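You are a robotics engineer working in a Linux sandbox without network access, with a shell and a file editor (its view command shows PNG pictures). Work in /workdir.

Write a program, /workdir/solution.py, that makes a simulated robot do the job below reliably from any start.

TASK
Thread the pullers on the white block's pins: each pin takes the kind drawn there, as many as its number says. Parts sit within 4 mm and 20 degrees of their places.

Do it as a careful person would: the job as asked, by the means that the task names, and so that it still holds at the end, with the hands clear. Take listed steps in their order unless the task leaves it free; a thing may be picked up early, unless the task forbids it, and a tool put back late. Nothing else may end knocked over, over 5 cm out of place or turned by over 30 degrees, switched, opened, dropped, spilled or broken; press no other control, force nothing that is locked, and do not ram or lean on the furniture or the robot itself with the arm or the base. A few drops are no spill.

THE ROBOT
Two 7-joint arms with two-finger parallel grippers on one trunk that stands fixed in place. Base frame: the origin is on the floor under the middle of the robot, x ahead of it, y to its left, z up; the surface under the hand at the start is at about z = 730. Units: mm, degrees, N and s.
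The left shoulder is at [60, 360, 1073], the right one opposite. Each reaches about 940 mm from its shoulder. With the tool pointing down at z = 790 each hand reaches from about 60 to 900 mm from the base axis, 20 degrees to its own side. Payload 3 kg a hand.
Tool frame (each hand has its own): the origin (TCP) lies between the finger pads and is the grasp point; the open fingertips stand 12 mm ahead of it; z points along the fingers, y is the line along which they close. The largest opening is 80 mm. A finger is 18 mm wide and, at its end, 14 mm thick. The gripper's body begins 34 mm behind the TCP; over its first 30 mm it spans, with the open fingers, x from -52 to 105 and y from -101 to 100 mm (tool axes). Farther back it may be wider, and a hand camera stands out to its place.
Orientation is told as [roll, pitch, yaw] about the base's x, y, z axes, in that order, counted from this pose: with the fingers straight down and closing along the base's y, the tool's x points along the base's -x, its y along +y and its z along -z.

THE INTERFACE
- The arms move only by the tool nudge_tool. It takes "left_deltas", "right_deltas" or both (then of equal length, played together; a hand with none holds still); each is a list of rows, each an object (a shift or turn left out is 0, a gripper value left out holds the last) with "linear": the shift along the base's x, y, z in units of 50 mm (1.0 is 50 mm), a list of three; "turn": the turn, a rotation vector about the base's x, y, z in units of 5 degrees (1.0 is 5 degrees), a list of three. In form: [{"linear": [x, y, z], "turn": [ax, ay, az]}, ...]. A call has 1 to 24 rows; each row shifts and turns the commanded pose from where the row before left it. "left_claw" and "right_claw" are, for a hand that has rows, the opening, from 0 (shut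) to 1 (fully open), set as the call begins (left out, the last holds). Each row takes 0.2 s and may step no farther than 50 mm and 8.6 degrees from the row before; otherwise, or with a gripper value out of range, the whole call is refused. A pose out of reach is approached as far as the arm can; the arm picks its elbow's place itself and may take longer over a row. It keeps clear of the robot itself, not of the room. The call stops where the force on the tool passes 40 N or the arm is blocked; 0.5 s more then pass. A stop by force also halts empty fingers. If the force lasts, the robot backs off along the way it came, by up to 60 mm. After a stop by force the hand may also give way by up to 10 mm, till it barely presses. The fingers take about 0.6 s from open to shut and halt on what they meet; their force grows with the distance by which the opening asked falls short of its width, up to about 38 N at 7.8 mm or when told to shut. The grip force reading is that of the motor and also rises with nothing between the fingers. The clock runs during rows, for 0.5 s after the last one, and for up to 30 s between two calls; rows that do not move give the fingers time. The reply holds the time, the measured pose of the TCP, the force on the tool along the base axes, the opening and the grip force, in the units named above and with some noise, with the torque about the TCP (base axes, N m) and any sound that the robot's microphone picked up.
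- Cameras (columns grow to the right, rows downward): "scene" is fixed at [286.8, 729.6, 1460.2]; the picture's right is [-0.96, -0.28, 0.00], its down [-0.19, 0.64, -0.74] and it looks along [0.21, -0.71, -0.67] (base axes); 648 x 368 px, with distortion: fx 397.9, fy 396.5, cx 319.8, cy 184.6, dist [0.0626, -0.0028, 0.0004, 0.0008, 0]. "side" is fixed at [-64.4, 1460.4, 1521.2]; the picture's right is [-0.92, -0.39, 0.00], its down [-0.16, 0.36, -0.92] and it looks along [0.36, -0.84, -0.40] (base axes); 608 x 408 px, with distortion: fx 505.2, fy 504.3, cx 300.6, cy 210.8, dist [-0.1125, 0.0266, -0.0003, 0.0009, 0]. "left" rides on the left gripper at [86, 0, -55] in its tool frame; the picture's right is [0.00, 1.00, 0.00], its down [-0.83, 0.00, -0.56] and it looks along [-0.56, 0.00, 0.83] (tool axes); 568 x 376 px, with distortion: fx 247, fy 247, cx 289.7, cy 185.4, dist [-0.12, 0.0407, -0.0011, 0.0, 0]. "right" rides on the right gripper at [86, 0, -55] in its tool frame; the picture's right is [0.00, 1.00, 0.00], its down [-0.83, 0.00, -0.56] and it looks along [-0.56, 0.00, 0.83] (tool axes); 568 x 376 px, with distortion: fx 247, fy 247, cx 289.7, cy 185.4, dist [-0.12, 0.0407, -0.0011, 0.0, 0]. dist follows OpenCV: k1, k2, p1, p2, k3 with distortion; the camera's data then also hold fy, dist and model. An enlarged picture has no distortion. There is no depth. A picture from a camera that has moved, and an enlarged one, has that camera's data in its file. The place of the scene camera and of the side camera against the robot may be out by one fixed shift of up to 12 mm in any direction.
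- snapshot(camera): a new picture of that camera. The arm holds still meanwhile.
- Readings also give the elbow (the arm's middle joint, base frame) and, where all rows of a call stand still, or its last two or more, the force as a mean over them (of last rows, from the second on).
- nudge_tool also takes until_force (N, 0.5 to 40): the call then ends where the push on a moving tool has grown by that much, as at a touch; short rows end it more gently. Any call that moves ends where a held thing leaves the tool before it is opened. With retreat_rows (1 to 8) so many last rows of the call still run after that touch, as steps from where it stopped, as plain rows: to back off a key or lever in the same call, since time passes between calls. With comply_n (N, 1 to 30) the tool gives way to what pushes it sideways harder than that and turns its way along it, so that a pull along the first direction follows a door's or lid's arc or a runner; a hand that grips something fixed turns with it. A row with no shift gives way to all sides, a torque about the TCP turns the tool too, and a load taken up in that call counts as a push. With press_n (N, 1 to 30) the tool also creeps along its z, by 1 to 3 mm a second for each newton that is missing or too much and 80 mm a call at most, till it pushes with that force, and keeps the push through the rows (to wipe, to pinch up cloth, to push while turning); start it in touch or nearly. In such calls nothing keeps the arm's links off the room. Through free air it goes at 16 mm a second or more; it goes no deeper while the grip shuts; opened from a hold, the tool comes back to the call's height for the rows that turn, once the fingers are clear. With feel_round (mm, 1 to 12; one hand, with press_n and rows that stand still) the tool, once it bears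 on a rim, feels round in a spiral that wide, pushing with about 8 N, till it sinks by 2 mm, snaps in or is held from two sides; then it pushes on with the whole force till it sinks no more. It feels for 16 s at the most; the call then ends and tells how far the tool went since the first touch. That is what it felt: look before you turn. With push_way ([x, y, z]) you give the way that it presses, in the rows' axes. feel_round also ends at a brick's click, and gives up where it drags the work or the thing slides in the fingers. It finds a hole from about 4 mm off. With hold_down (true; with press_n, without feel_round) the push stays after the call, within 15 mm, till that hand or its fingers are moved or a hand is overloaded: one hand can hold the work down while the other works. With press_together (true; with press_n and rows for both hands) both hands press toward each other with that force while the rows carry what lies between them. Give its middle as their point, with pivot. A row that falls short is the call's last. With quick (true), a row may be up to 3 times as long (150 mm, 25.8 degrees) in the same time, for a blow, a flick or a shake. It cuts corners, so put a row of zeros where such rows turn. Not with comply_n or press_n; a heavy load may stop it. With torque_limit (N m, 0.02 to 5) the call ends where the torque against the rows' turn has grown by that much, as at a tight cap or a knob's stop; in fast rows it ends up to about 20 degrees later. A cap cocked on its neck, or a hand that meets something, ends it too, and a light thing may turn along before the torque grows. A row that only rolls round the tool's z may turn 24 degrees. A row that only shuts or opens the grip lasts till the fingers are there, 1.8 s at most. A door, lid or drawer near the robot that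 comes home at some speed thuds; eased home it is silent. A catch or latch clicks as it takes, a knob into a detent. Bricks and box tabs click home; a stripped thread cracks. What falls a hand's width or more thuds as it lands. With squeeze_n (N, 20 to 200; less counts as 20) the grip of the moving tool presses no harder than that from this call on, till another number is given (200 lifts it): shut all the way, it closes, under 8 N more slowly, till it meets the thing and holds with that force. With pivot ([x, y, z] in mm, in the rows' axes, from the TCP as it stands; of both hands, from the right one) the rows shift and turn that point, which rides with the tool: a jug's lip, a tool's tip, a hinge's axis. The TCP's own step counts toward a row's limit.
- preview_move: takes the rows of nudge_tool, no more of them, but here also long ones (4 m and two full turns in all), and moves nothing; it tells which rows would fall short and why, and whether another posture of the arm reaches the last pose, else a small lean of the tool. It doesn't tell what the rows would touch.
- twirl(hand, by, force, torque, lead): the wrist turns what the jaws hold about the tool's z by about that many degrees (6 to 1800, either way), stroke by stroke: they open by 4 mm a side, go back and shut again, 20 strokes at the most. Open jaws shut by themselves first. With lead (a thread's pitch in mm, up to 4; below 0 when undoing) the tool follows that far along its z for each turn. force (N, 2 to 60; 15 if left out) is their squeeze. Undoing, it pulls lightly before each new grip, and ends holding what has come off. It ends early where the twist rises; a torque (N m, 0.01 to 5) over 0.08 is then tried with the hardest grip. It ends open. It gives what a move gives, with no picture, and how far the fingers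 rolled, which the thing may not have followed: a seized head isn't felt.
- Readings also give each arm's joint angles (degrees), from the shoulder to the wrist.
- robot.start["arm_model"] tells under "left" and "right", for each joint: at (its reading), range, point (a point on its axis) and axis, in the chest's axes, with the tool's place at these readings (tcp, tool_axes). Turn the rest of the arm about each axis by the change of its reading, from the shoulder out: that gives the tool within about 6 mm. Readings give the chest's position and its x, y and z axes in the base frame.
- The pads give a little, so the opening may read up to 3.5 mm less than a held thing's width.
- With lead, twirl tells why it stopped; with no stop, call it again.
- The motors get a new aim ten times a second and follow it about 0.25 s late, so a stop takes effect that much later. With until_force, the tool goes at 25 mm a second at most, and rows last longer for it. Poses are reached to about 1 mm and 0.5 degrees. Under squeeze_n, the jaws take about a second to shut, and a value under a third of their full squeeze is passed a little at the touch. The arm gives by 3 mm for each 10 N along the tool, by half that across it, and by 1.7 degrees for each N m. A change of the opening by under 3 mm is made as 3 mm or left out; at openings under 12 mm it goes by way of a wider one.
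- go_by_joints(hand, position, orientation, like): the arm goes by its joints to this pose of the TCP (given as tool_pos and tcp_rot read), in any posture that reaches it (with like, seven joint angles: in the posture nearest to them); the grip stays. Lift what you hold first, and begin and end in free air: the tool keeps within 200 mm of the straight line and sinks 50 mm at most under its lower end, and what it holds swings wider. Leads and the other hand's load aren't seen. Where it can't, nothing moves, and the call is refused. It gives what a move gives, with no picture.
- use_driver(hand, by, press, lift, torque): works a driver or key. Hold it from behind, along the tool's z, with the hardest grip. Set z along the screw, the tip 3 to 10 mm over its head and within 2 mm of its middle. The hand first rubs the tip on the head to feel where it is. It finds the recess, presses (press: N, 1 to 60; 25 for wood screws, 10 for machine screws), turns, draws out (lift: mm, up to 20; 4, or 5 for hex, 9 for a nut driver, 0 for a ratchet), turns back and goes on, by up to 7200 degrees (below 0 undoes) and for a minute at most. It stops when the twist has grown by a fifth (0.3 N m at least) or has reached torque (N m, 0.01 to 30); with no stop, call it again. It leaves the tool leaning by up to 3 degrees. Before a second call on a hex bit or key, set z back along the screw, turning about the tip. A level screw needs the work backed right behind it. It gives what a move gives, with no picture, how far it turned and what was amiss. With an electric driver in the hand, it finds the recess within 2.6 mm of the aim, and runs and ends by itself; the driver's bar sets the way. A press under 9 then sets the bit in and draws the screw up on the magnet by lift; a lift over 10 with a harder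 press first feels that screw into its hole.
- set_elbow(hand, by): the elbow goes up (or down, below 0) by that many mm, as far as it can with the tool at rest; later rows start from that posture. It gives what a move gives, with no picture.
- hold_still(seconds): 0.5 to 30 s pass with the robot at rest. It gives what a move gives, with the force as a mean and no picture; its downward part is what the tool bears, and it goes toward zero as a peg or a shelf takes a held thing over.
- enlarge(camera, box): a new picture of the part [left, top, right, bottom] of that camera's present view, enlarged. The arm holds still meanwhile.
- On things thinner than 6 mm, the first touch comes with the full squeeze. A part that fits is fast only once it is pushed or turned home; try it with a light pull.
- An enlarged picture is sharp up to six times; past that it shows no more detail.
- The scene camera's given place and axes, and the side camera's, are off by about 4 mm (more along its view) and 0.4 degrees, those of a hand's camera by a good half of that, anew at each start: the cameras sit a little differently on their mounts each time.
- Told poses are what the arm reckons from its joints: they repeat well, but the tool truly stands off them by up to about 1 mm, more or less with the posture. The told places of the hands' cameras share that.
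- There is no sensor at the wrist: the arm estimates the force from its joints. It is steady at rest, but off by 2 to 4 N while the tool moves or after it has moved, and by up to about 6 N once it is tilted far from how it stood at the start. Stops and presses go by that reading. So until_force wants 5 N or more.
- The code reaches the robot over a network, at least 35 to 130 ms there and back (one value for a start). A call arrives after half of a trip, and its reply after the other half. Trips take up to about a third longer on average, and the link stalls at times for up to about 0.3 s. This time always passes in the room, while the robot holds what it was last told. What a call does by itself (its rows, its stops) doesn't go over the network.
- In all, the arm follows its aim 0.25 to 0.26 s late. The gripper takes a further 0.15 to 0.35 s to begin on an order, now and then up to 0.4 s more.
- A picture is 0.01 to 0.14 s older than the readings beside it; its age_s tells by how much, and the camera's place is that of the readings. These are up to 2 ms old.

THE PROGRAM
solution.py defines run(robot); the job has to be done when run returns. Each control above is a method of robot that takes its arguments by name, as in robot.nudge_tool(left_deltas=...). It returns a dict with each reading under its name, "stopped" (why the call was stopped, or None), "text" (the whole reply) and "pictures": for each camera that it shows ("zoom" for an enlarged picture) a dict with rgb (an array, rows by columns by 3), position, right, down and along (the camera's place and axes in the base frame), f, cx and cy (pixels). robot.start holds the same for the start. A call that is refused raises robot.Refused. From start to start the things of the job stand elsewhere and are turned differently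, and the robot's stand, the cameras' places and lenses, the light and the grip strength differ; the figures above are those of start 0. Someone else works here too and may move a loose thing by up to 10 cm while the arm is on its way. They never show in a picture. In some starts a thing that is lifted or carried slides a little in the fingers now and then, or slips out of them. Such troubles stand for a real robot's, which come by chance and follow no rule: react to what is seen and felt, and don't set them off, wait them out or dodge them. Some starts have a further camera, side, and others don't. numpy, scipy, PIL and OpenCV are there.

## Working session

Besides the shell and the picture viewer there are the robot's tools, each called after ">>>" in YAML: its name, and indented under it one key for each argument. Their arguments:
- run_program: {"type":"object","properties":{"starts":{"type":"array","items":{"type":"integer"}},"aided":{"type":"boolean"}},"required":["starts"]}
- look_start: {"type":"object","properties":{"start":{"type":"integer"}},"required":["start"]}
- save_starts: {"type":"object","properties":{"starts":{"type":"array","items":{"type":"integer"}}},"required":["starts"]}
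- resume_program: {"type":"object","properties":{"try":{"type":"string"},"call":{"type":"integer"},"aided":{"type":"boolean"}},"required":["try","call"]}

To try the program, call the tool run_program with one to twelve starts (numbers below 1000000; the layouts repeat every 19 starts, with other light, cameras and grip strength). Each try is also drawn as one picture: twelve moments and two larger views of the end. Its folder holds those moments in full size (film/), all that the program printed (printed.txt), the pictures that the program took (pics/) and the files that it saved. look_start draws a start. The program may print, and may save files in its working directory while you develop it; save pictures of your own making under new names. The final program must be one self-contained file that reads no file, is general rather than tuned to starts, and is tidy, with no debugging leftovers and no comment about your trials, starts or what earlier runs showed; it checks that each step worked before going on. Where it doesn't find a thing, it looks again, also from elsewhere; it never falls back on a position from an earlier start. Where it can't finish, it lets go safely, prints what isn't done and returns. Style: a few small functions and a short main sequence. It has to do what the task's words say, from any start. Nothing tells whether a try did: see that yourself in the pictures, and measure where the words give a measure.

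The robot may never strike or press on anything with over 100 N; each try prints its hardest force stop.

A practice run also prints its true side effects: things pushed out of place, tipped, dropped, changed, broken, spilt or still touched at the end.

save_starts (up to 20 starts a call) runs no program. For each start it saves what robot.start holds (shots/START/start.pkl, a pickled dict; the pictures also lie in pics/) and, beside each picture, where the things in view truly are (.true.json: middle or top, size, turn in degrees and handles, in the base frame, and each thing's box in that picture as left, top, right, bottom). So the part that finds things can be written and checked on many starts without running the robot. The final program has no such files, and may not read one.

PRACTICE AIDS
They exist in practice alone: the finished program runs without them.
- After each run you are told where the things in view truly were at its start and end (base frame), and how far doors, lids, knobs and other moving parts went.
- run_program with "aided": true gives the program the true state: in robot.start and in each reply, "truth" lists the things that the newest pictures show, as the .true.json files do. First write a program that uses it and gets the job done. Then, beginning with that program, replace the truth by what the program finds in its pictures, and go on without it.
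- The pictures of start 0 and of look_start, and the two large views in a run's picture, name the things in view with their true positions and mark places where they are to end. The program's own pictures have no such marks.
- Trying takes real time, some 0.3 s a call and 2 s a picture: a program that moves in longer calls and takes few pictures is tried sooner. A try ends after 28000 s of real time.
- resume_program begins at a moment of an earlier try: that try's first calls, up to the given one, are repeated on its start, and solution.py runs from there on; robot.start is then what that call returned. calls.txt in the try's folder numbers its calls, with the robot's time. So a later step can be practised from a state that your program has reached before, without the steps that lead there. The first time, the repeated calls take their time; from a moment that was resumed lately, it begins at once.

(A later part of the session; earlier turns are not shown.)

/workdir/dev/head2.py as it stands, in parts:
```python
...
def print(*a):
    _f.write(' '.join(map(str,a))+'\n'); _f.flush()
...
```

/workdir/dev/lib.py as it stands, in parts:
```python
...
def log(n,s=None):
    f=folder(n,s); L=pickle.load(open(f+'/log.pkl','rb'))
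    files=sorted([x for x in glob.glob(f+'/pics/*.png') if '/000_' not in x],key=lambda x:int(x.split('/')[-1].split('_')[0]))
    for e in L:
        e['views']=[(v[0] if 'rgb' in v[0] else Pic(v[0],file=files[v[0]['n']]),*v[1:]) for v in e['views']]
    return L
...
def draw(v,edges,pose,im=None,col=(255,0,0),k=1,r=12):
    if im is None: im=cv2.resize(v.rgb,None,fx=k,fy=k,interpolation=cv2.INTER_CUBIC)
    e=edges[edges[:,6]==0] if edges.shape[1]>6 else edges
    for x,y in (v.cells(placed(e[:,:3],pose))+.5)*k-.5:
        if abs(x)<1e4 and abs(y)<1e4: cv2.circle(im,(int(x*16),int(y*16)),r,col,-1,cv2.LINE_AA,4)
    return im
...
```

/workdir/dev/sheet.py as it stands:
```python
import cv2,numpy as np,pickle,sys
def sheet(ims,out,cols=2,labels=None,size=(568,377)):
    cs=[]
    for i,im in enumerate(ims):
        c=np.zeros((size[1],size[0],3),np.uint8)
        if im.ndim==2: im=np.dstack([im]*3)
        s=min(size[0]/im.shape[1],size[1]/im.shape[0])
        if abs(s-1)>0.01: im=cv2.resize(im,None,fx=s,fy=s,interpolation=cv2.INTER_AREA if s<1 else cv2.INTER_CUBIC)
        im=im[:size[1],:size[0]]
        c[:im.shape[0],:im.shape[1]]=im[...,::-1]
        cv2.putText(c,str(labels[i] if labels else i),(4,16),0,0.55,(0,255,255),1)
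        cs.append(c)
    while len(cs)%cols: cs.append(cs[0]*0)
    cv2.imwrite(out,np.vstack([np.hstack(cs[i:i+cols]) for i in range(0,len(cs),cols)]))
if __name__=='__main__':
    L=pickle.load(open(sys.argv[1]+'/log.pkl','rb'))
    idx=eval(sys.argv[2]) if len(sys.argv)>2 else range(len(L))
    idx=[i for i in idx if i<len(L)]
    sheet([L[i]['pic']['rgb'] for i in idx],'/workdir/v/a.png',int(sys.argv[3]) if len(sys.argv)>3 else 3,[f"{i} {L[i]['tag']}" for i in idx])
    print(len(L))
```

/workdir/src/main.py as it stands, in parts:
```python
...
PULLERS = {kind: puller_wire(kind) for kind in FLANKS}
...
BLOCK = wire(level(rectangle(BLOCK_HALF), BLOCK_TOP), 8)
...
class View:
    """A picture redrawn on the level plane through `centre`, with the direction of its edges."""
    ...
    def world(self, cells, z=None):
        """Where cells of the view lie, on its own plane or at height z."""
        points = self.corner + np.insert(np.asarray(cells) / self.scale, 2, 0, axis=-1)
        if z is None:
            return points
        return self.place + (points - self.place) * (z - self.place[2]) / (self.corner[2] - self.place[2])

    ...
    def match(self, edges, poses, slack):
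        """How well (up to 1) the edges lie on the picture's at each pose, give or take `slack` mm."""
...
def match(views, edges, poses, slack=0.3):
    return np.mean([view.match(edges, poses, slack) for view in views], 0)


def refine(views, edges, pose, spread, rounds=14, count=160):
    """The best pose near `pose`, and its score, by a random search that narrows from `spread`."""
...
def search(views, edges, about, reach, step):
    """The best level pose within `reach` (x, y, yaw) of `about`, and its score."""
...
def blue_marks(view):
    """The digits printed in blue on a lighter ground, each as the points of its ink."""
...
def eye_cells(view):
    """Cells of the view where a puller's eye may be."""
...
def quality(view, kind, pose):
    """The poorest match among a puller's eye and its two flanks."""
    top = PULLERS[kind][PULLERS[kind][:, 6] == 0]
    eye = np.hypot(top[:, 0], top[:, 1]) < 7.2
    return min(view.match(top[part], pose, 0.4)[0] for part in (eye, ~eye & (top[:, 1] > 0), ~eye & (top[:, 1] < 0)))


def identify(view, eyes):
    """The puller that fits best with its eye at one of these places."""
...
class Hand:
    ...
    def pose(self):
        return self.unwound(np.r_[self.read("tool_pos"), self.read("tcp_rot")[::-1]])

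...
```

```bash
cd /workdir && grep -v "elbow\|   found" runs/018_start126/out.txt | head -18 | cut -c1-170; grep "digit" runs/018_start126/out.txt | cut -c1-170 | sed -n '13,20p'; python3 -c "
import sys; sys.path.insert(0,'dev')
from lib import *
L=log(18,126); ims=[]
for a in L[0]['views']:
    v=View(*a); ims.append(draw(v,BLOCK,L[0]['pose'],r=24))
v=View(*L[1]['views'][0]); ims.append(draw(v,BLOCK,L[1]['pose'],r=24))
for i in (109,110,112):
    if L[i]['tag']=='digit': ims.append(View(*L[i]['views'][0]).rgb)
sheet(ims,'v/a.png',3,size=(480,480))"
```

```text
   6    7.8   #0 block None [640.8 3.3 0.0 0.0 0.0 0.0] score 0.36 card [860.5 -40.9 0.0 -5.8 0.0 0.0] card_score 0.37
  22   31.3 calibrated right 5 [-2.9 1.2 3.2] [-1.3 1.4 -0.1] 0.28 0.27 [641.9 1.9 -0.1]
  44   64.6 calibrated left 5 [0.6 0.2 1.8] [-2.1 0.5 1.3] 0.30 0.20 [640.0 2.8 0.2]
  46   67.1 pin ribbed 3 [583.0 -100.6 784.0 -89.7] [-57.3 -102.7] 0.56 0.31 0.34
  46   67.1 pin teardrop 3 [640.6 -100.6 784.0 -89.7] [0.3 -102.7] 0.29 0.51 0.23
  46   67.1 pin long 1 [698.5 -100.1 784.0 -89.8] [58.2 -102.3] 0.32 0.23 0.46
  46   67.1 pin ribbed 2 [582.4 -8.6 784.0 -90.0] [-57.9 -10.7] 0.56 0.32 0.31
  46   67.1 pin long 3 [698.5 -8.4 784.0 -89.7] [58.2 -10.6] 0.33 0.23 0.47
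  46   67.1 pin teardrop 1 [640.6 -8.6 784.0 -90.3] [0.3 -10.8] 0.27 0.52 0.26
  46   67.1 pin teardrop 2 [640.2 83.2 784.0 -90.2] [-0.1 81.1] 0.24 0.44 0.20
  46   67.1 pin ribbed 3 [582.2 83.4 784.0 -89.9] [-58.1 81.3] 0.53 0.27 0.29
  46   67.1 pin long 2 [698.1 83.5 784.0 -90.3] [57.8 81.4] 0.30 0.22 0.44
  46   67.1   #1 pins None [640.3 2.1 0.0 0.0 0.0 0.0]
  87  129.9 board [605.7 -23.2 0.0 0.0 0.0 0.0] [-34.6 -25.3 0.0 0.0 0.0 0.0] 0.08 card [-3.9 7.9 0.0 0.9 0.0 0.0] 0.07
  87  129.9   #2 survey None None found 20
  87  129.9 FETCH ribbed [636.6 -421.1 746.5] try 1 right
  95  150.6   #3 above ribbed [623.0 -425.9 743.0 18.1 0.0 0.0] score 0.79 ground 18.00
  97  153.5   #4 inspect ribbed [623.0 -426.3 743.1 18.3 0.1 -2.7] score 0.76 floor 743.00 flat 0.76 off 0.35 chose flat
 607  903.7   #90 digit None [640.6 -100.6 784.0 -89.7 0.0 0.0] marks [([-0.2, 1.2], 229, 3, 3)]
 632  941.2   #95 digit None [640.6 -100.6 784.0 -89.7 0.0 0.0] marks [([-0.3, 1.2], 228, 3, 3)]
 660  983.3   #100 digit None [698.5 -100.1 784.0 -89.8 0.0 0.0] marks [([-0.0, 1.1], 148, 1, 1)]
 686 1024.9   #105 digit None [698.5 -8.4 784.0 -89.7 0.0 0.0] marks [([0.2, 1.5], 228, 3, 3)]
 707 1054.1   #110 digit None [698.5 -8.4 784.0 -89.7 0.0 0.0] marks []
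 716 1066.4   #112 digit None [698.3 -34.1 784.0 -89.7 0.0 0.0] marks []
 736 1101.1   #115 digit None [698.3 -34.1 784.0 -89.7 0.0 0.0] marks []
 745 1113.8   #117 digit None [698.3 -34.1 784.0 -89.7 0.0 0.0] marks []
```

View /workdir/v/a.png

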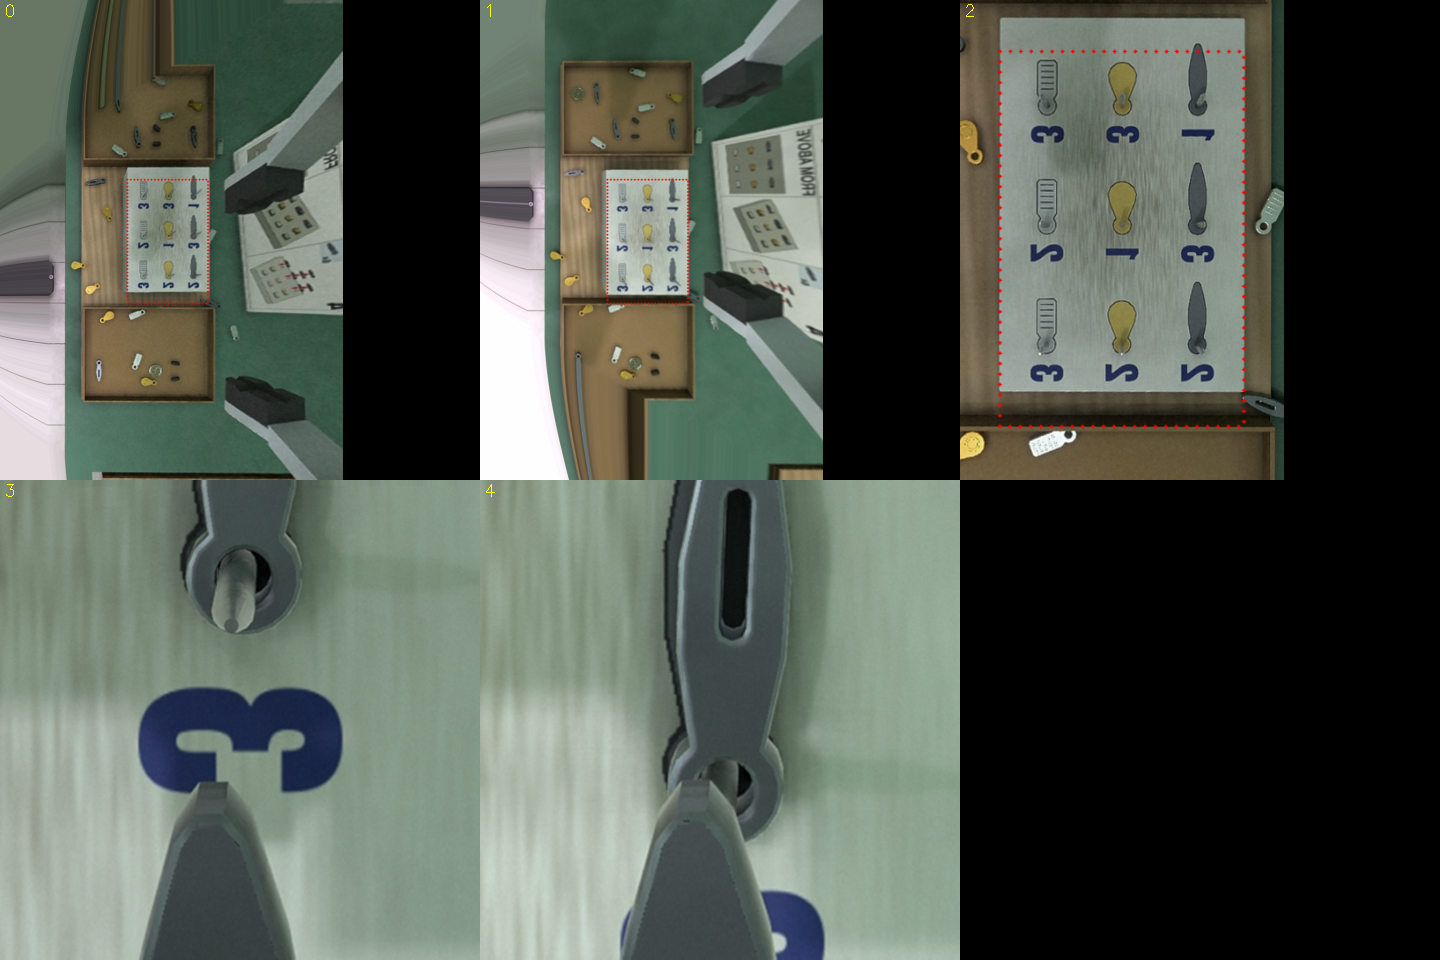

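```bash
cd /workdir && cat > /tmp/t6.py <<'E'
import sys; sys.path.insert(0,'/workdir/dev')
from lib import *
L=log(18,126); views=[View(*a) for a in L[0]['views']]
marks=[m.mean(0) for v in views for m in blue_marks(v)]; print(np.array(marks)[:,:2].T)
about=(*np.median(marks,0)[:2],0,0,0,0); print(about)
for y in range(-35,12,3):
    p=np.array([640,y,0,0,0,0.]); print(y,[round(float(v.match(BLOCK,p,s)[0]),2) for s in (2.5,0.3) for v in views])
for k in range(4): print(search(views,BLOCK,about,(100,130,45),(5,5,2.5)))
ims=[View(*L[i]['views'][0]).rgb for i in (100,105,110,115,120,143)]
sheet(ims,'v/a.png',6,size=(240,240))
for i in (100,105,110):
    v=View(*L[i]['views'][0]); print(v.place-L[i]['pose'][:3])
    image = cv2.GaussianBlur(v.rgb, (0, 0), 0.5).astype(np.float32) + 5
    ink = image / cv2.morphologyEx(image, cv2.MORPH_CLOSE, np.ones((int(16 * v.scale) | 1,) * 2))
    b = np.log(ink[..., 2] / ink[..., :2].mean(2)); print(np.histogram(b[ink[...,0]<.6],np.arange(-.2,1,.1))[0])
E
OMP_NUM_THREADS=1 python3 /tmp/t6.py
```

```text
[[ 705.2   462.38  584.33  642.96  701.87  583.83  701.09  643.34  583.86  642.55  701.23  581.8   640.33  699.35  581.56  698.69  640.75  581.88  640.88  700.04]
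 [-238.42 -135.11  -80.48  -80.49  -80.89   12.16   12.03   11.49  104.73  104.99  105.04  -74.1   -74.09  -74.27   18.94   18.55   18.66  111.9   112.35  112.37]]
(np.float64(641.7134700341752), np.float64(12.094771241830049), 0, 0, 0, 0)
-35 [0.4, 0.44, 0.24, 0.16]
-32 [0.44, 0.4, 0.26, 0.15]
-29 [0.54, 0.4, 0.26, 0.14]
-26 [0.7, 0.47, 0.42, 0.19]
-23 [0.65, 0.62, 0.39, 0.22]
-20 [0.47, 0.77, 0.25, 0.39]
-17 [0.39, 0.76, 0.22, 0.36]
-14 [0.37, 0.67, 0.23, 0.24]
-11 [0.36, 0.63, 0.22, 0.3]
-8 [0.35, 0.57, 0.22, 0.21]
-5 [0.34, 0.5, 0.21, 0.21]
-2 [0.34, 0.5, 0.2, 0.2]
1 [0.42, 0.58, 0.25, 0.23]
4 [0.46, 0.6, 0.29, 0.3]
7 [0.42, 0.52, 0.22, 0.19]
10 [0.45, 0.45, 0.25, 0.17]
(array([640.8 ,   3.27,   0.  ,   0.01,   0.  ,   0.  ]), np.float64(0.3601983655400637))
(array([640.72,   3.27,   0.  ,   0.02,   0.  ,   0.  ]), np.float64(0.36051073795607114))
(array([640.72,   3.27,   0.  ,   0.01,   0.  ,   0.  ]), np.float64(0.3604915522727646))
(array([640.78,   3.26,   0.  ,   0.01,   0.  ,   0.  ]), np.float64(0.3599562925450942))
[  5.58 -25.19 116.02]
[   0  434 8735 7635  200  240  174  254 1305 4674    7]
[  4.16 -24.75 116.23]
[    0   270  8586 10102   364   237   325   285  1063  8129   263]
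[  2.82 -25.49 116.05]
[    1  1031 13439  7945   351   269   290   338  1321  7465   791]
```

View /workdir/v/a.png

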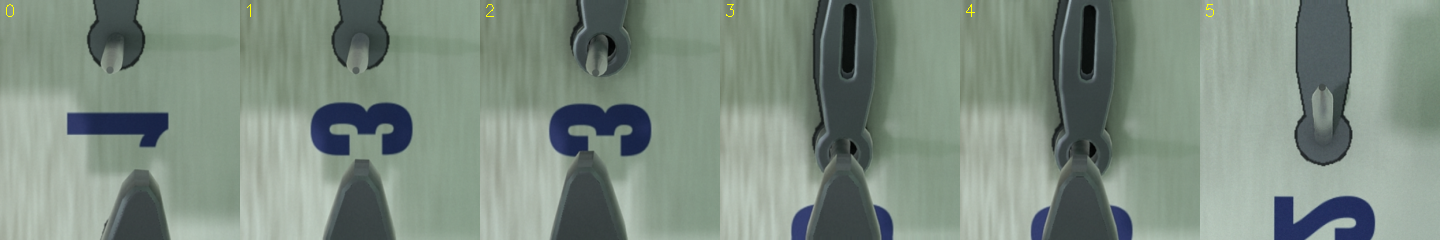

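```bash
cd /workdir && f() { grep -v "elbow\|   found\|pin " runs/018_start$1/out.txt | grep -v "digit\|   over\|threading\| held \|seated"; }; echo == 121; f 121 | grep -B4 -A1 "BLOCKED" | cut -c1-190 | head -50; echo == 122; f 122 | grep -B1 -A2 "missing" | grep -v follow | cut -c1-150 | head -70; echo == 15; f 15 | grep -B2 -A3 "missing\|SLID\|PICK F\|left [1-9]" | cut -c1-170
```

```text
== 121
 707 1027.0 FETCH long [373.3 -283.0 728.7] try 1 right
 710 1030.4   #115 above long [357.9 -268.8 730.0 318.5 0.0 0.0] score 0.70 ground 10.00
 712 1031.8   #116 inspect long [358.6 -268.9 731.4 318.5 -9.9 7.1] score 0.76 floor 730.00 flat 0.70 off 0.79 chose TILTED
 712 1031.8    grasp right [361.0 -271.4 742.0 139.7 0.0 0.0] 13.96 21.96 43.21 indirect
 712 1031.8    BLOCKED IN LOOP a place is out of the right hand's reach [460.3 359.3 1052.7 -0.1 0.0 0.1] [386.1 -272.6 821.3 79.8 10.1 0.1]
 712 1031.8 FETCH long [373.2 -282.2 737.4] try 2 right
 714 1034.0   #117 above long [357.5 -268.6 730.0 318.1 0.0 0.0] score 0.70 ground 10.00
 716 1035.7   #118 inspect long [358.6 -268.8 731.1 318.3 -10.7 8.0] score 0.78 floor 730.00 flat 0.77 off 0.60 chose flat
 716 1035.7    grasp right [359.7 -270.6 742.0 138.1 0.0 0.0] 13.96 21.96 38.92 indirect
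 716 1035.7    BLOCKED IN LOOP a place is out of the right hand's reach [460.3 359.3 1052.7 -0.1 0.0 0.1] [376.9 -272.1 821.6 60.5 9.7 0.2]
 716 1035.7 FETCH long [372.8 -282.3 732.5] try 3 right
 718 1037.8   #119 above long [358.2 -268.3 730.0 318.2 0.0 0.0] score 0.74 ground 10.00
 720 1039.4   #120 inspect long [359.1 -268.3 730.0 318.3 -10.5 8.2] score 0.83 floor 730.00 flat 0.79 off 0.02 chose TILTED
 720 1039.4    grasp right [360.7 -270.3 742.0 139.8 0.0 0.0] 13.96 21.96 43.17 indirect
 720 1039.4    BLOCKED IN LOOP a place is out of the right hand's reach [460.3 359.3 1052.7 -0.1 0.0 0.1] [378.9 -271.1 821.2 60.3 10.0 0.2]
 720 1039.4 FETCH long [373.6 -281.7 736.1] try 4 right
 722 1041.6   #121 above long [357.8 -268.6 730.0 318.0 0.0 0.0] score 0.75 ground 10.00
 724 1043.0   #122 inspect long [358.6 -268.6 729.4 318.4 -10.0 7.9] score 0.83 floor 730.00 flat 0.79 off 0.33 chose TILTED
 724 1043.0    grasp right [360.2 -270.6 742.0 139.8 0.0 0.0] 13.96 21.96 43.02 indirect
 724 1043.0    BLOCKED IN LOOP a place is out of the right hand's reach [460.3 359.3 1052.7 -0.1 0.0 0.1] [378.5 -272.6 820.8 60.1 10.0 -0.1]
 724 1043.0 FETCH long [373.1 -282.0 735.4] try 5 right
== 122
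 442  686.0 FETCH teardrop [583.3 324.3 737.2] try 1 left
 445  689.0   #65 missing teardrop [572.4 329.3 743.0 336.1 36.7 3.7]
 453  698.9   #67 around None None found False
--
 557  851.8 FETCH teardrop [725.6 -164.1 732.1] try 1 right
 563  861.5   #90 missing teardrop [728.3 -151.3 730.0 261.9 1.0 20.4]
 570  870.3   #92 around None None found True
 570  870.3 FETCH teardrop [726.9 -163.6 733.0] try 2 right
 572  872.2   #93 missing teardrop [729.2 -150.9 730.0 258.9 -2.0 -4.0]
 578  877.6   #95 around None None found True
--
 812 1223.4 FETCH long [729.3 -75.1 734.6] try 1 right
 815 1226.1   #137 missing long [729.0 -95.2 730.0 89.8 -6.0 5.6]
 824 1236.1   #139 around None None found True
 824 1236.1 FETCH long [728.1 -75.8 731.6] try 2 right
 827 1239.6   #140 missing long [727.5 -96.4 730.0 91.3 1.8 26.7]
 833 1244.7   #142 around None None found False
--
 908 1362.8 FETCH long [728.5 -75.6 732.2] try 1 right
 912 1375.1   #152 missing long [729.1 -96.1 730.0 89.8 0.5 -15.2]
 921 1385.3   #154 around None None found True
--
 939 1414.5 FETCH long [728.6 -74.8 737.1] try 3 right
 943 1421.3   #158 missing long [726.7 -95.3 735.4 89.7 0.2 45.3]
 952 1430.9   #160 around None None found True
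 952 1430.9 FETCH long [728.6 -74.8 737.1] try 4 right
 955 1434.3   #161 missing long [726.7 -95.3 735.4 89.7 0.2 45.3]
 962 1440.3   #163 around None None found True
 962 1440.3 FETCH long [728.6 -74.8 737.1] try 5 right
 965 1443.5   #164 missing long [726.7 -95.3 735.4 89.7 0.2 45.3]
 971 1448.8   #166 around None None found True
 971 1448.8 FETCH long [426.2 386.8 738.1] try 1 left
 976 1458.5   #167 missing long [406.9 381.3 743.0 10.5 18.7 -46.2]
 986 1474.6   #169 around None None found False
 986 1474.6 FETCH long [729.1 -75.8 732.5] try 6 right
 991 1485.7   #170 missing long [729.2 -96.3 730.0 90.7 0.0 1.7]
1000 1496.0   #172 around None None found True
== 15
   7   10.2   #0 block None [688.4 24.5 0.0 0.0 0.0 0.0] score 0.66 card [897.9 89.6 0.0 -8.3 0.0 0.0] card_score 0.41
  20   32.8 calibrated right 5 [-0.5 -0.3 0.5] [-0.3 -0.3 0.4] 0.28 0.61 [687.9 24.3 -0.2]
  40   65.5 calibrated left 5 [1.5 1.3 -3.0] [-0.4 -0.9 -0.5] 0.30 0.20 [689.4 24.9 0.3]
  42   68.8   #1 pins None [689.7 26.2 0.0 0.2 0.0 0.0]
  79  125.8 board [654.9 26.0 0.0 0.0 0.0 0.0] [-34.8 -0.2 0.0 -0.2 0.0 0.0] 0.09 card [0.7 2.0 0.0 -0.8 0.0 0.0] 0.07
  79  125.8   #2 survey None None found 20
--
 306  490.3    shut 13.00 13.96 21.50 [0.2 0.2 0.7 0.0 0.1 -0.3]
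 316  504.5 FETCH ribbed [877.8 291.7 740.5] try 2 left
 319  507.8   #44 missing ribbed [868.3 302.1 741.9 309.5 15.4 -17.9]
 326  515.1   #45 follow None [689.8 26.3 0.0 0.3 0.0 0.0] score 0.71 by [0.1 0.1 0.0]
 329  518.9   #46 around None None found False
 329  518.9 FETCH ribbed [879.2 368.1 731.9] try 1 left
--
 772 1196.5   #123 hover long [532.1 352.3 743.0 90.9 0.0 0.0] score 0.91 by [-1.3 1.1 0.4]
 778 1205.7    shut 13.00 13.96 21.90 [-0.1 -0.3 1.5 -0.0 0.2 0.0]
 785 1215.4    SLID
 785 1215.4    set down [735.8 290.7 756.5 -60.4 0.2 -0.0] [737.3 287.8 743.0 -60.0 0.0 0.0]
 790 1225.9 FETCH long [747.6 270.0 745.5] try 2 left
 793 1228.7   #126 above long [735.9 289.0 743.0 287.2 0.0 0.0] score 0.84 ground 0.00
--
 907 1411.8   #141 hover ribbed [843.1 227.4 730.0 306.7 0.0 0.0] score 0.90 by [0.1 -0.0 -0.2]
 911 1419.5    shut 31.80 41.91 0.20 [-0.0 -0.2 1.0 0.3 -0.2 -0.3]
 913 1423.1    PICK FAILED
 913 1423.1 FETCH ribbed [851.5 216.2 732.5] try 4 left
 916 1425.7   #142 above ribbed [869.4 214.7 730.0 58.6 0.0 0.0] score 0.78 ground 0.00
 918 1427.4   #143 inspect ribbed [869.5 214.5 729.9 58.6 -0.4 -0.6] score 0.79 floor 730.00 flat 0.83 off 0.37 chose flat
--
 947 1475.5    shut 13.00 13.96 22.50 [-0.5 0.3 0.6 0.2 0.0 0.0]
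 969 1504.8   #150 follow None [689.5 26.0 0.0 0.3 0.0 0.0] score 0.72 by [-0.2 -0.2 0.1]
 972 1507.6   #151 end None None left 4
 975 1510.7   #152 end None None left 4
 975 1510.7 END [(3, 3), (3, 3), (1, 1), (2, 2), (3, 3), (1, 1), (3, 3), (2, 2), (2, 2)] 20
```

```bash
cd /workdir && grep "found" runs/018_start122/out.txt | grep -v "#" | awk '{print $4,$5,$6,$7,$8,$9,$10,$11}' | sort | tr '\n' ';'; grep -v "elbow" runs/018_start122/out.txt | awk '$1>905' | grep "inspect\|grasp\|DRAG\|dragged\|shut\|PICK\|hover" | cut -c1-170; cat > /tmp/t7.py <<'E'
import sys; sys.path.insert(0,'/workdir/dev')
from lib import *
L=log(18,122); ims=[];lab=[]
for i in (65,90,93,137,140,152,158,161,167,170):
    e=L[i]; v=View(*e['views'][0]); im=v.rgb.copy()
    cells=eye_cells(v); out=[]
    for c in cells:
        p=identify(v,[v.world(c,735)-(0,0,5)]); out.append((p.kind,p.pose.round(),round(float(p.quality),2))); cv2.circle(im,tuple(map(int,c)),3,(255,0,0),-1)
    p,s=refine([v],PULLERS[e['kind']],e['pose'],(1,1,1,3,6,12))
    print(i,e['kind'],out,'| direct',p.round(),round(s,2),round(float(quality(v,e['kind'],p)),2))
    ims.append(im);lab.append(str(i))
sheet(ims,'v/a.png',5,lab,size=(300,300))
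E
OMP_NUM_THREADS=1 python3 /tmp/t7.py
```

```text
long [372.4 -91.4 727.2] [26.0 14.7 10.1] 0.55;long [426.2 386.8 738.1] [10.5 18.7 -46.2] 0.37;long [433.0 321.1 741.2] [90.3 12.0 -2.2] 0.64;long [480.7 -370.0 745.3] [84.6 0.5 -2.7] 0.76;long [528.9 -279.0 745.0] [260.4 1.2 -8.6] 0.65;long [675.6 -278.7 745.5] [81.9 -0.1 4.0] 0.64;long [728.5 -75.6 732.2] [89.8 0.5 -15.2] 0.59;ribbed [426.4 172.7 745.8] [165.1 -1.3 -10.8] 0.66;ribbed [457.2 31.8 740.1] [183.0 5.3 14.1] 0.68;ribbed [491.5 -466.5 735.2] [77.2 -11.5 11.2] 0.55;ribbed [636.7 -376.3 749.0] [-2.5 -15.2 13.8] 0.60;ribbed [682.9 -423.5 744.7] [8.7 3.1 3.4] 0.50;ribbed [689.8 294.5 746.0] [188.2 -2.1 2.2] 0.71;ribbed [739.5 -312.8 732.9] [251.3 -1.6 0.3] 0.60;ribbed [752.6 19.0 732.1] [83.6 1.6 0.8] 0.59;teardrop [397.9 36.2 741.5] [266.5 -0.1 -1.5] 0.64;teardrop [426.9 122.1 741.4] [74.2 0.6 -0.4] 0.68;teardrop [534.2 229.0 746.1] [306.4 -2.5 2.5] 0.75;teardrop [539.9 -418.6 746.5] [174.0 -4.5 2.3] 0.64;teardrop [548.2 325.2 746.3] [223.1 -3.6 1.5] 0.68;teardrop [725.6 -164.1 732.1] [261.9 1.0 20.4] 0.40; 928 1392.7   #156 inspect long [725.7 -96.1 735.4 89.8 0.2 45.3] score 0.61 floor 730.00 flat 0.47 off 0.20 chose TILTED
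 928 1392.7    grasp right [728.2 -75.6 750.3 359.8 8.0 0.0] 54.98 62.98 44.06 indirect
 932 1401.9   #157 hover long [726.7 -95.3 735.4 89.7 0.2 45.3] score 0.47 by [1.0 0.8 -0.1]
 937 1410.9    shut 44.80 54.98 0.30 [2.0 0.8 4.8 0.0 -0.3 0.0]
 939 1414.5    PICK FAILED
1007 1503.3   #174 inspect long [724.8 -96.2 735.6 89.5 -0.3 49.7] score 0.60 floor 730.00 flat 0.49 off 0.37 chose TILTED
1007 1503.3    grasp right [727.6 -75.7 750.3 359.5 8.0 0.0] 54.98 62.98 44.28 indirect
1013 1514.6   #175 hover long [725.7 -95.4 735.6 90.3 -0.3 49.7] score 0.47 by [0.9 0.8 0.8]
1018 1523.3    shut 45.00 54.98 1.10 [0.4 -0.0 2.2 -0.1 -0.4 -0.1]
1020 1526.9    PICK FAILED
1028 1537.4   #177 inspect long [728.8 -90.7 731.4 90.9 1.0 1.9] score 0.71 floor 730.00 flat 0.75 off 0.59 chose flat
1028 1537.4    DRAG none
1028 1537.4    DRAG none
1028 1537.4    grasp right [735.1 -70.1 743.1 0.9 8.0 0.0] 54.98 59.98 67.89 indirect
1031 1547.0   #178 hover long [730.2 -90.5 730.0 91.4 0.0 0.0] score 0.57 by [1.1 0.2 0.5]
1035 1555.0    shut 54.00 54.98 22.20 [-0.2 -0.0 1.8 0.0 -0.1 0.0]
1045 1569.4    grasp right [653.8 -301.3 755.0 299.8 0.0 0.0] 13.96 21.96 12.35 direct
1050 1577.1   #180 hover long [653.2 -298.9 743.0 119.6 0.0 0.0] score 0.74 by [0.9 -0.2 -0.2]
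1056 1586.3    shut 13.00 13.96 25.30 [-0.1 -0.1 0.4 0.1 0.1 0.1]
65 teardrop [('ribbed', array([626., 302., 730.,  19.,  -9.,  49.]), 0.08), ('teardrop', array([582., 311., 730., 126.,  37.,   0.]), 0.23), ('ribbed', array([573., 313., 730., 101.,   2.,   4.]), 0.04), ('ribbed', array([587., 316., 730., 192., -46.,  15.]), 0.09), ('ribbed', array([588., 321., 730., 233.,  -8.,   2.]), 0.04), ('teardrop', array([570., 320., 730., 324., -40., -22.]), 0.24), ('teardrop', array([584., 327., 730., 274.,  -2.,  -1.]), -0.04), ('teardrop', array([626., 342., 730.,  -3.,  -6., -45.]), 0.02)] | direct [572. 329. 744. 329.  44.  -4.] 0.24 0.23
90 teardrop [('teardrop', array([ 727., -149.,  730.,  264.,    3.,  -10.]), 0.26)] | direct [ 730. -150.  737.  260.    7.   28.] 0.43 0.42
93 teardrop [('ribbed', array([ 725., -177.,  730.,   82.,  -16.,    5.]), 0.12), ('ribbed', array([ 728., -173.,  730.,   87.,   -7.,  -34.]), 0.17), ('teardrop', array([ 726., -151.,  730.,  261.,   -1.,  -30.]), 0.43)] | direct [ 728. -151.  732.  258.    4.   -0.] 0.41 0.23
137 long [('long', array([727., -95., 730.,  91.,  -6.,   5.]), 0.3)] | direct [727. -95. 732.  90.  -8.   6.] 0.37 0.3
140 long [('long', array([728., -97., 730.,  92.,   3.,   4.]), 0.31)] | direct [726. -96. 736.  90.   2.  45.] 0.56 0.52
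152 long [('long', array([728., -97., 730.,  93.,   6.,   5.]), 0.31)] | direct [727. -96. 730.  91.  -3.   4.] 0.38 0.29
158 long [('long', array([727., -96., 730.,  93.,   8.,  -1.]), 0.3)] | direct [725. -96. 736.  90.  -3.  49.] 0.5 0.41
161 long [('ribbed', array([725., -97., 730.,  90.,   0.,  48.]), 0.12)] | direct [725. -96. 735.  90.  -2.  48.] 0.54 0.52
167 long [('ribbed', array([403., 380., 730.,  -0.,   1.,   0.]), -0.0)] | direct [404. 382. 742.   8.   0. -50.] 0.26 0.27
170 long [('long', array([727., -97., 730.,  94.,  15.,  11.]), 0.31)] | direct [727. -97. 727.  93.   8.   1.] 0.35 0.31
```

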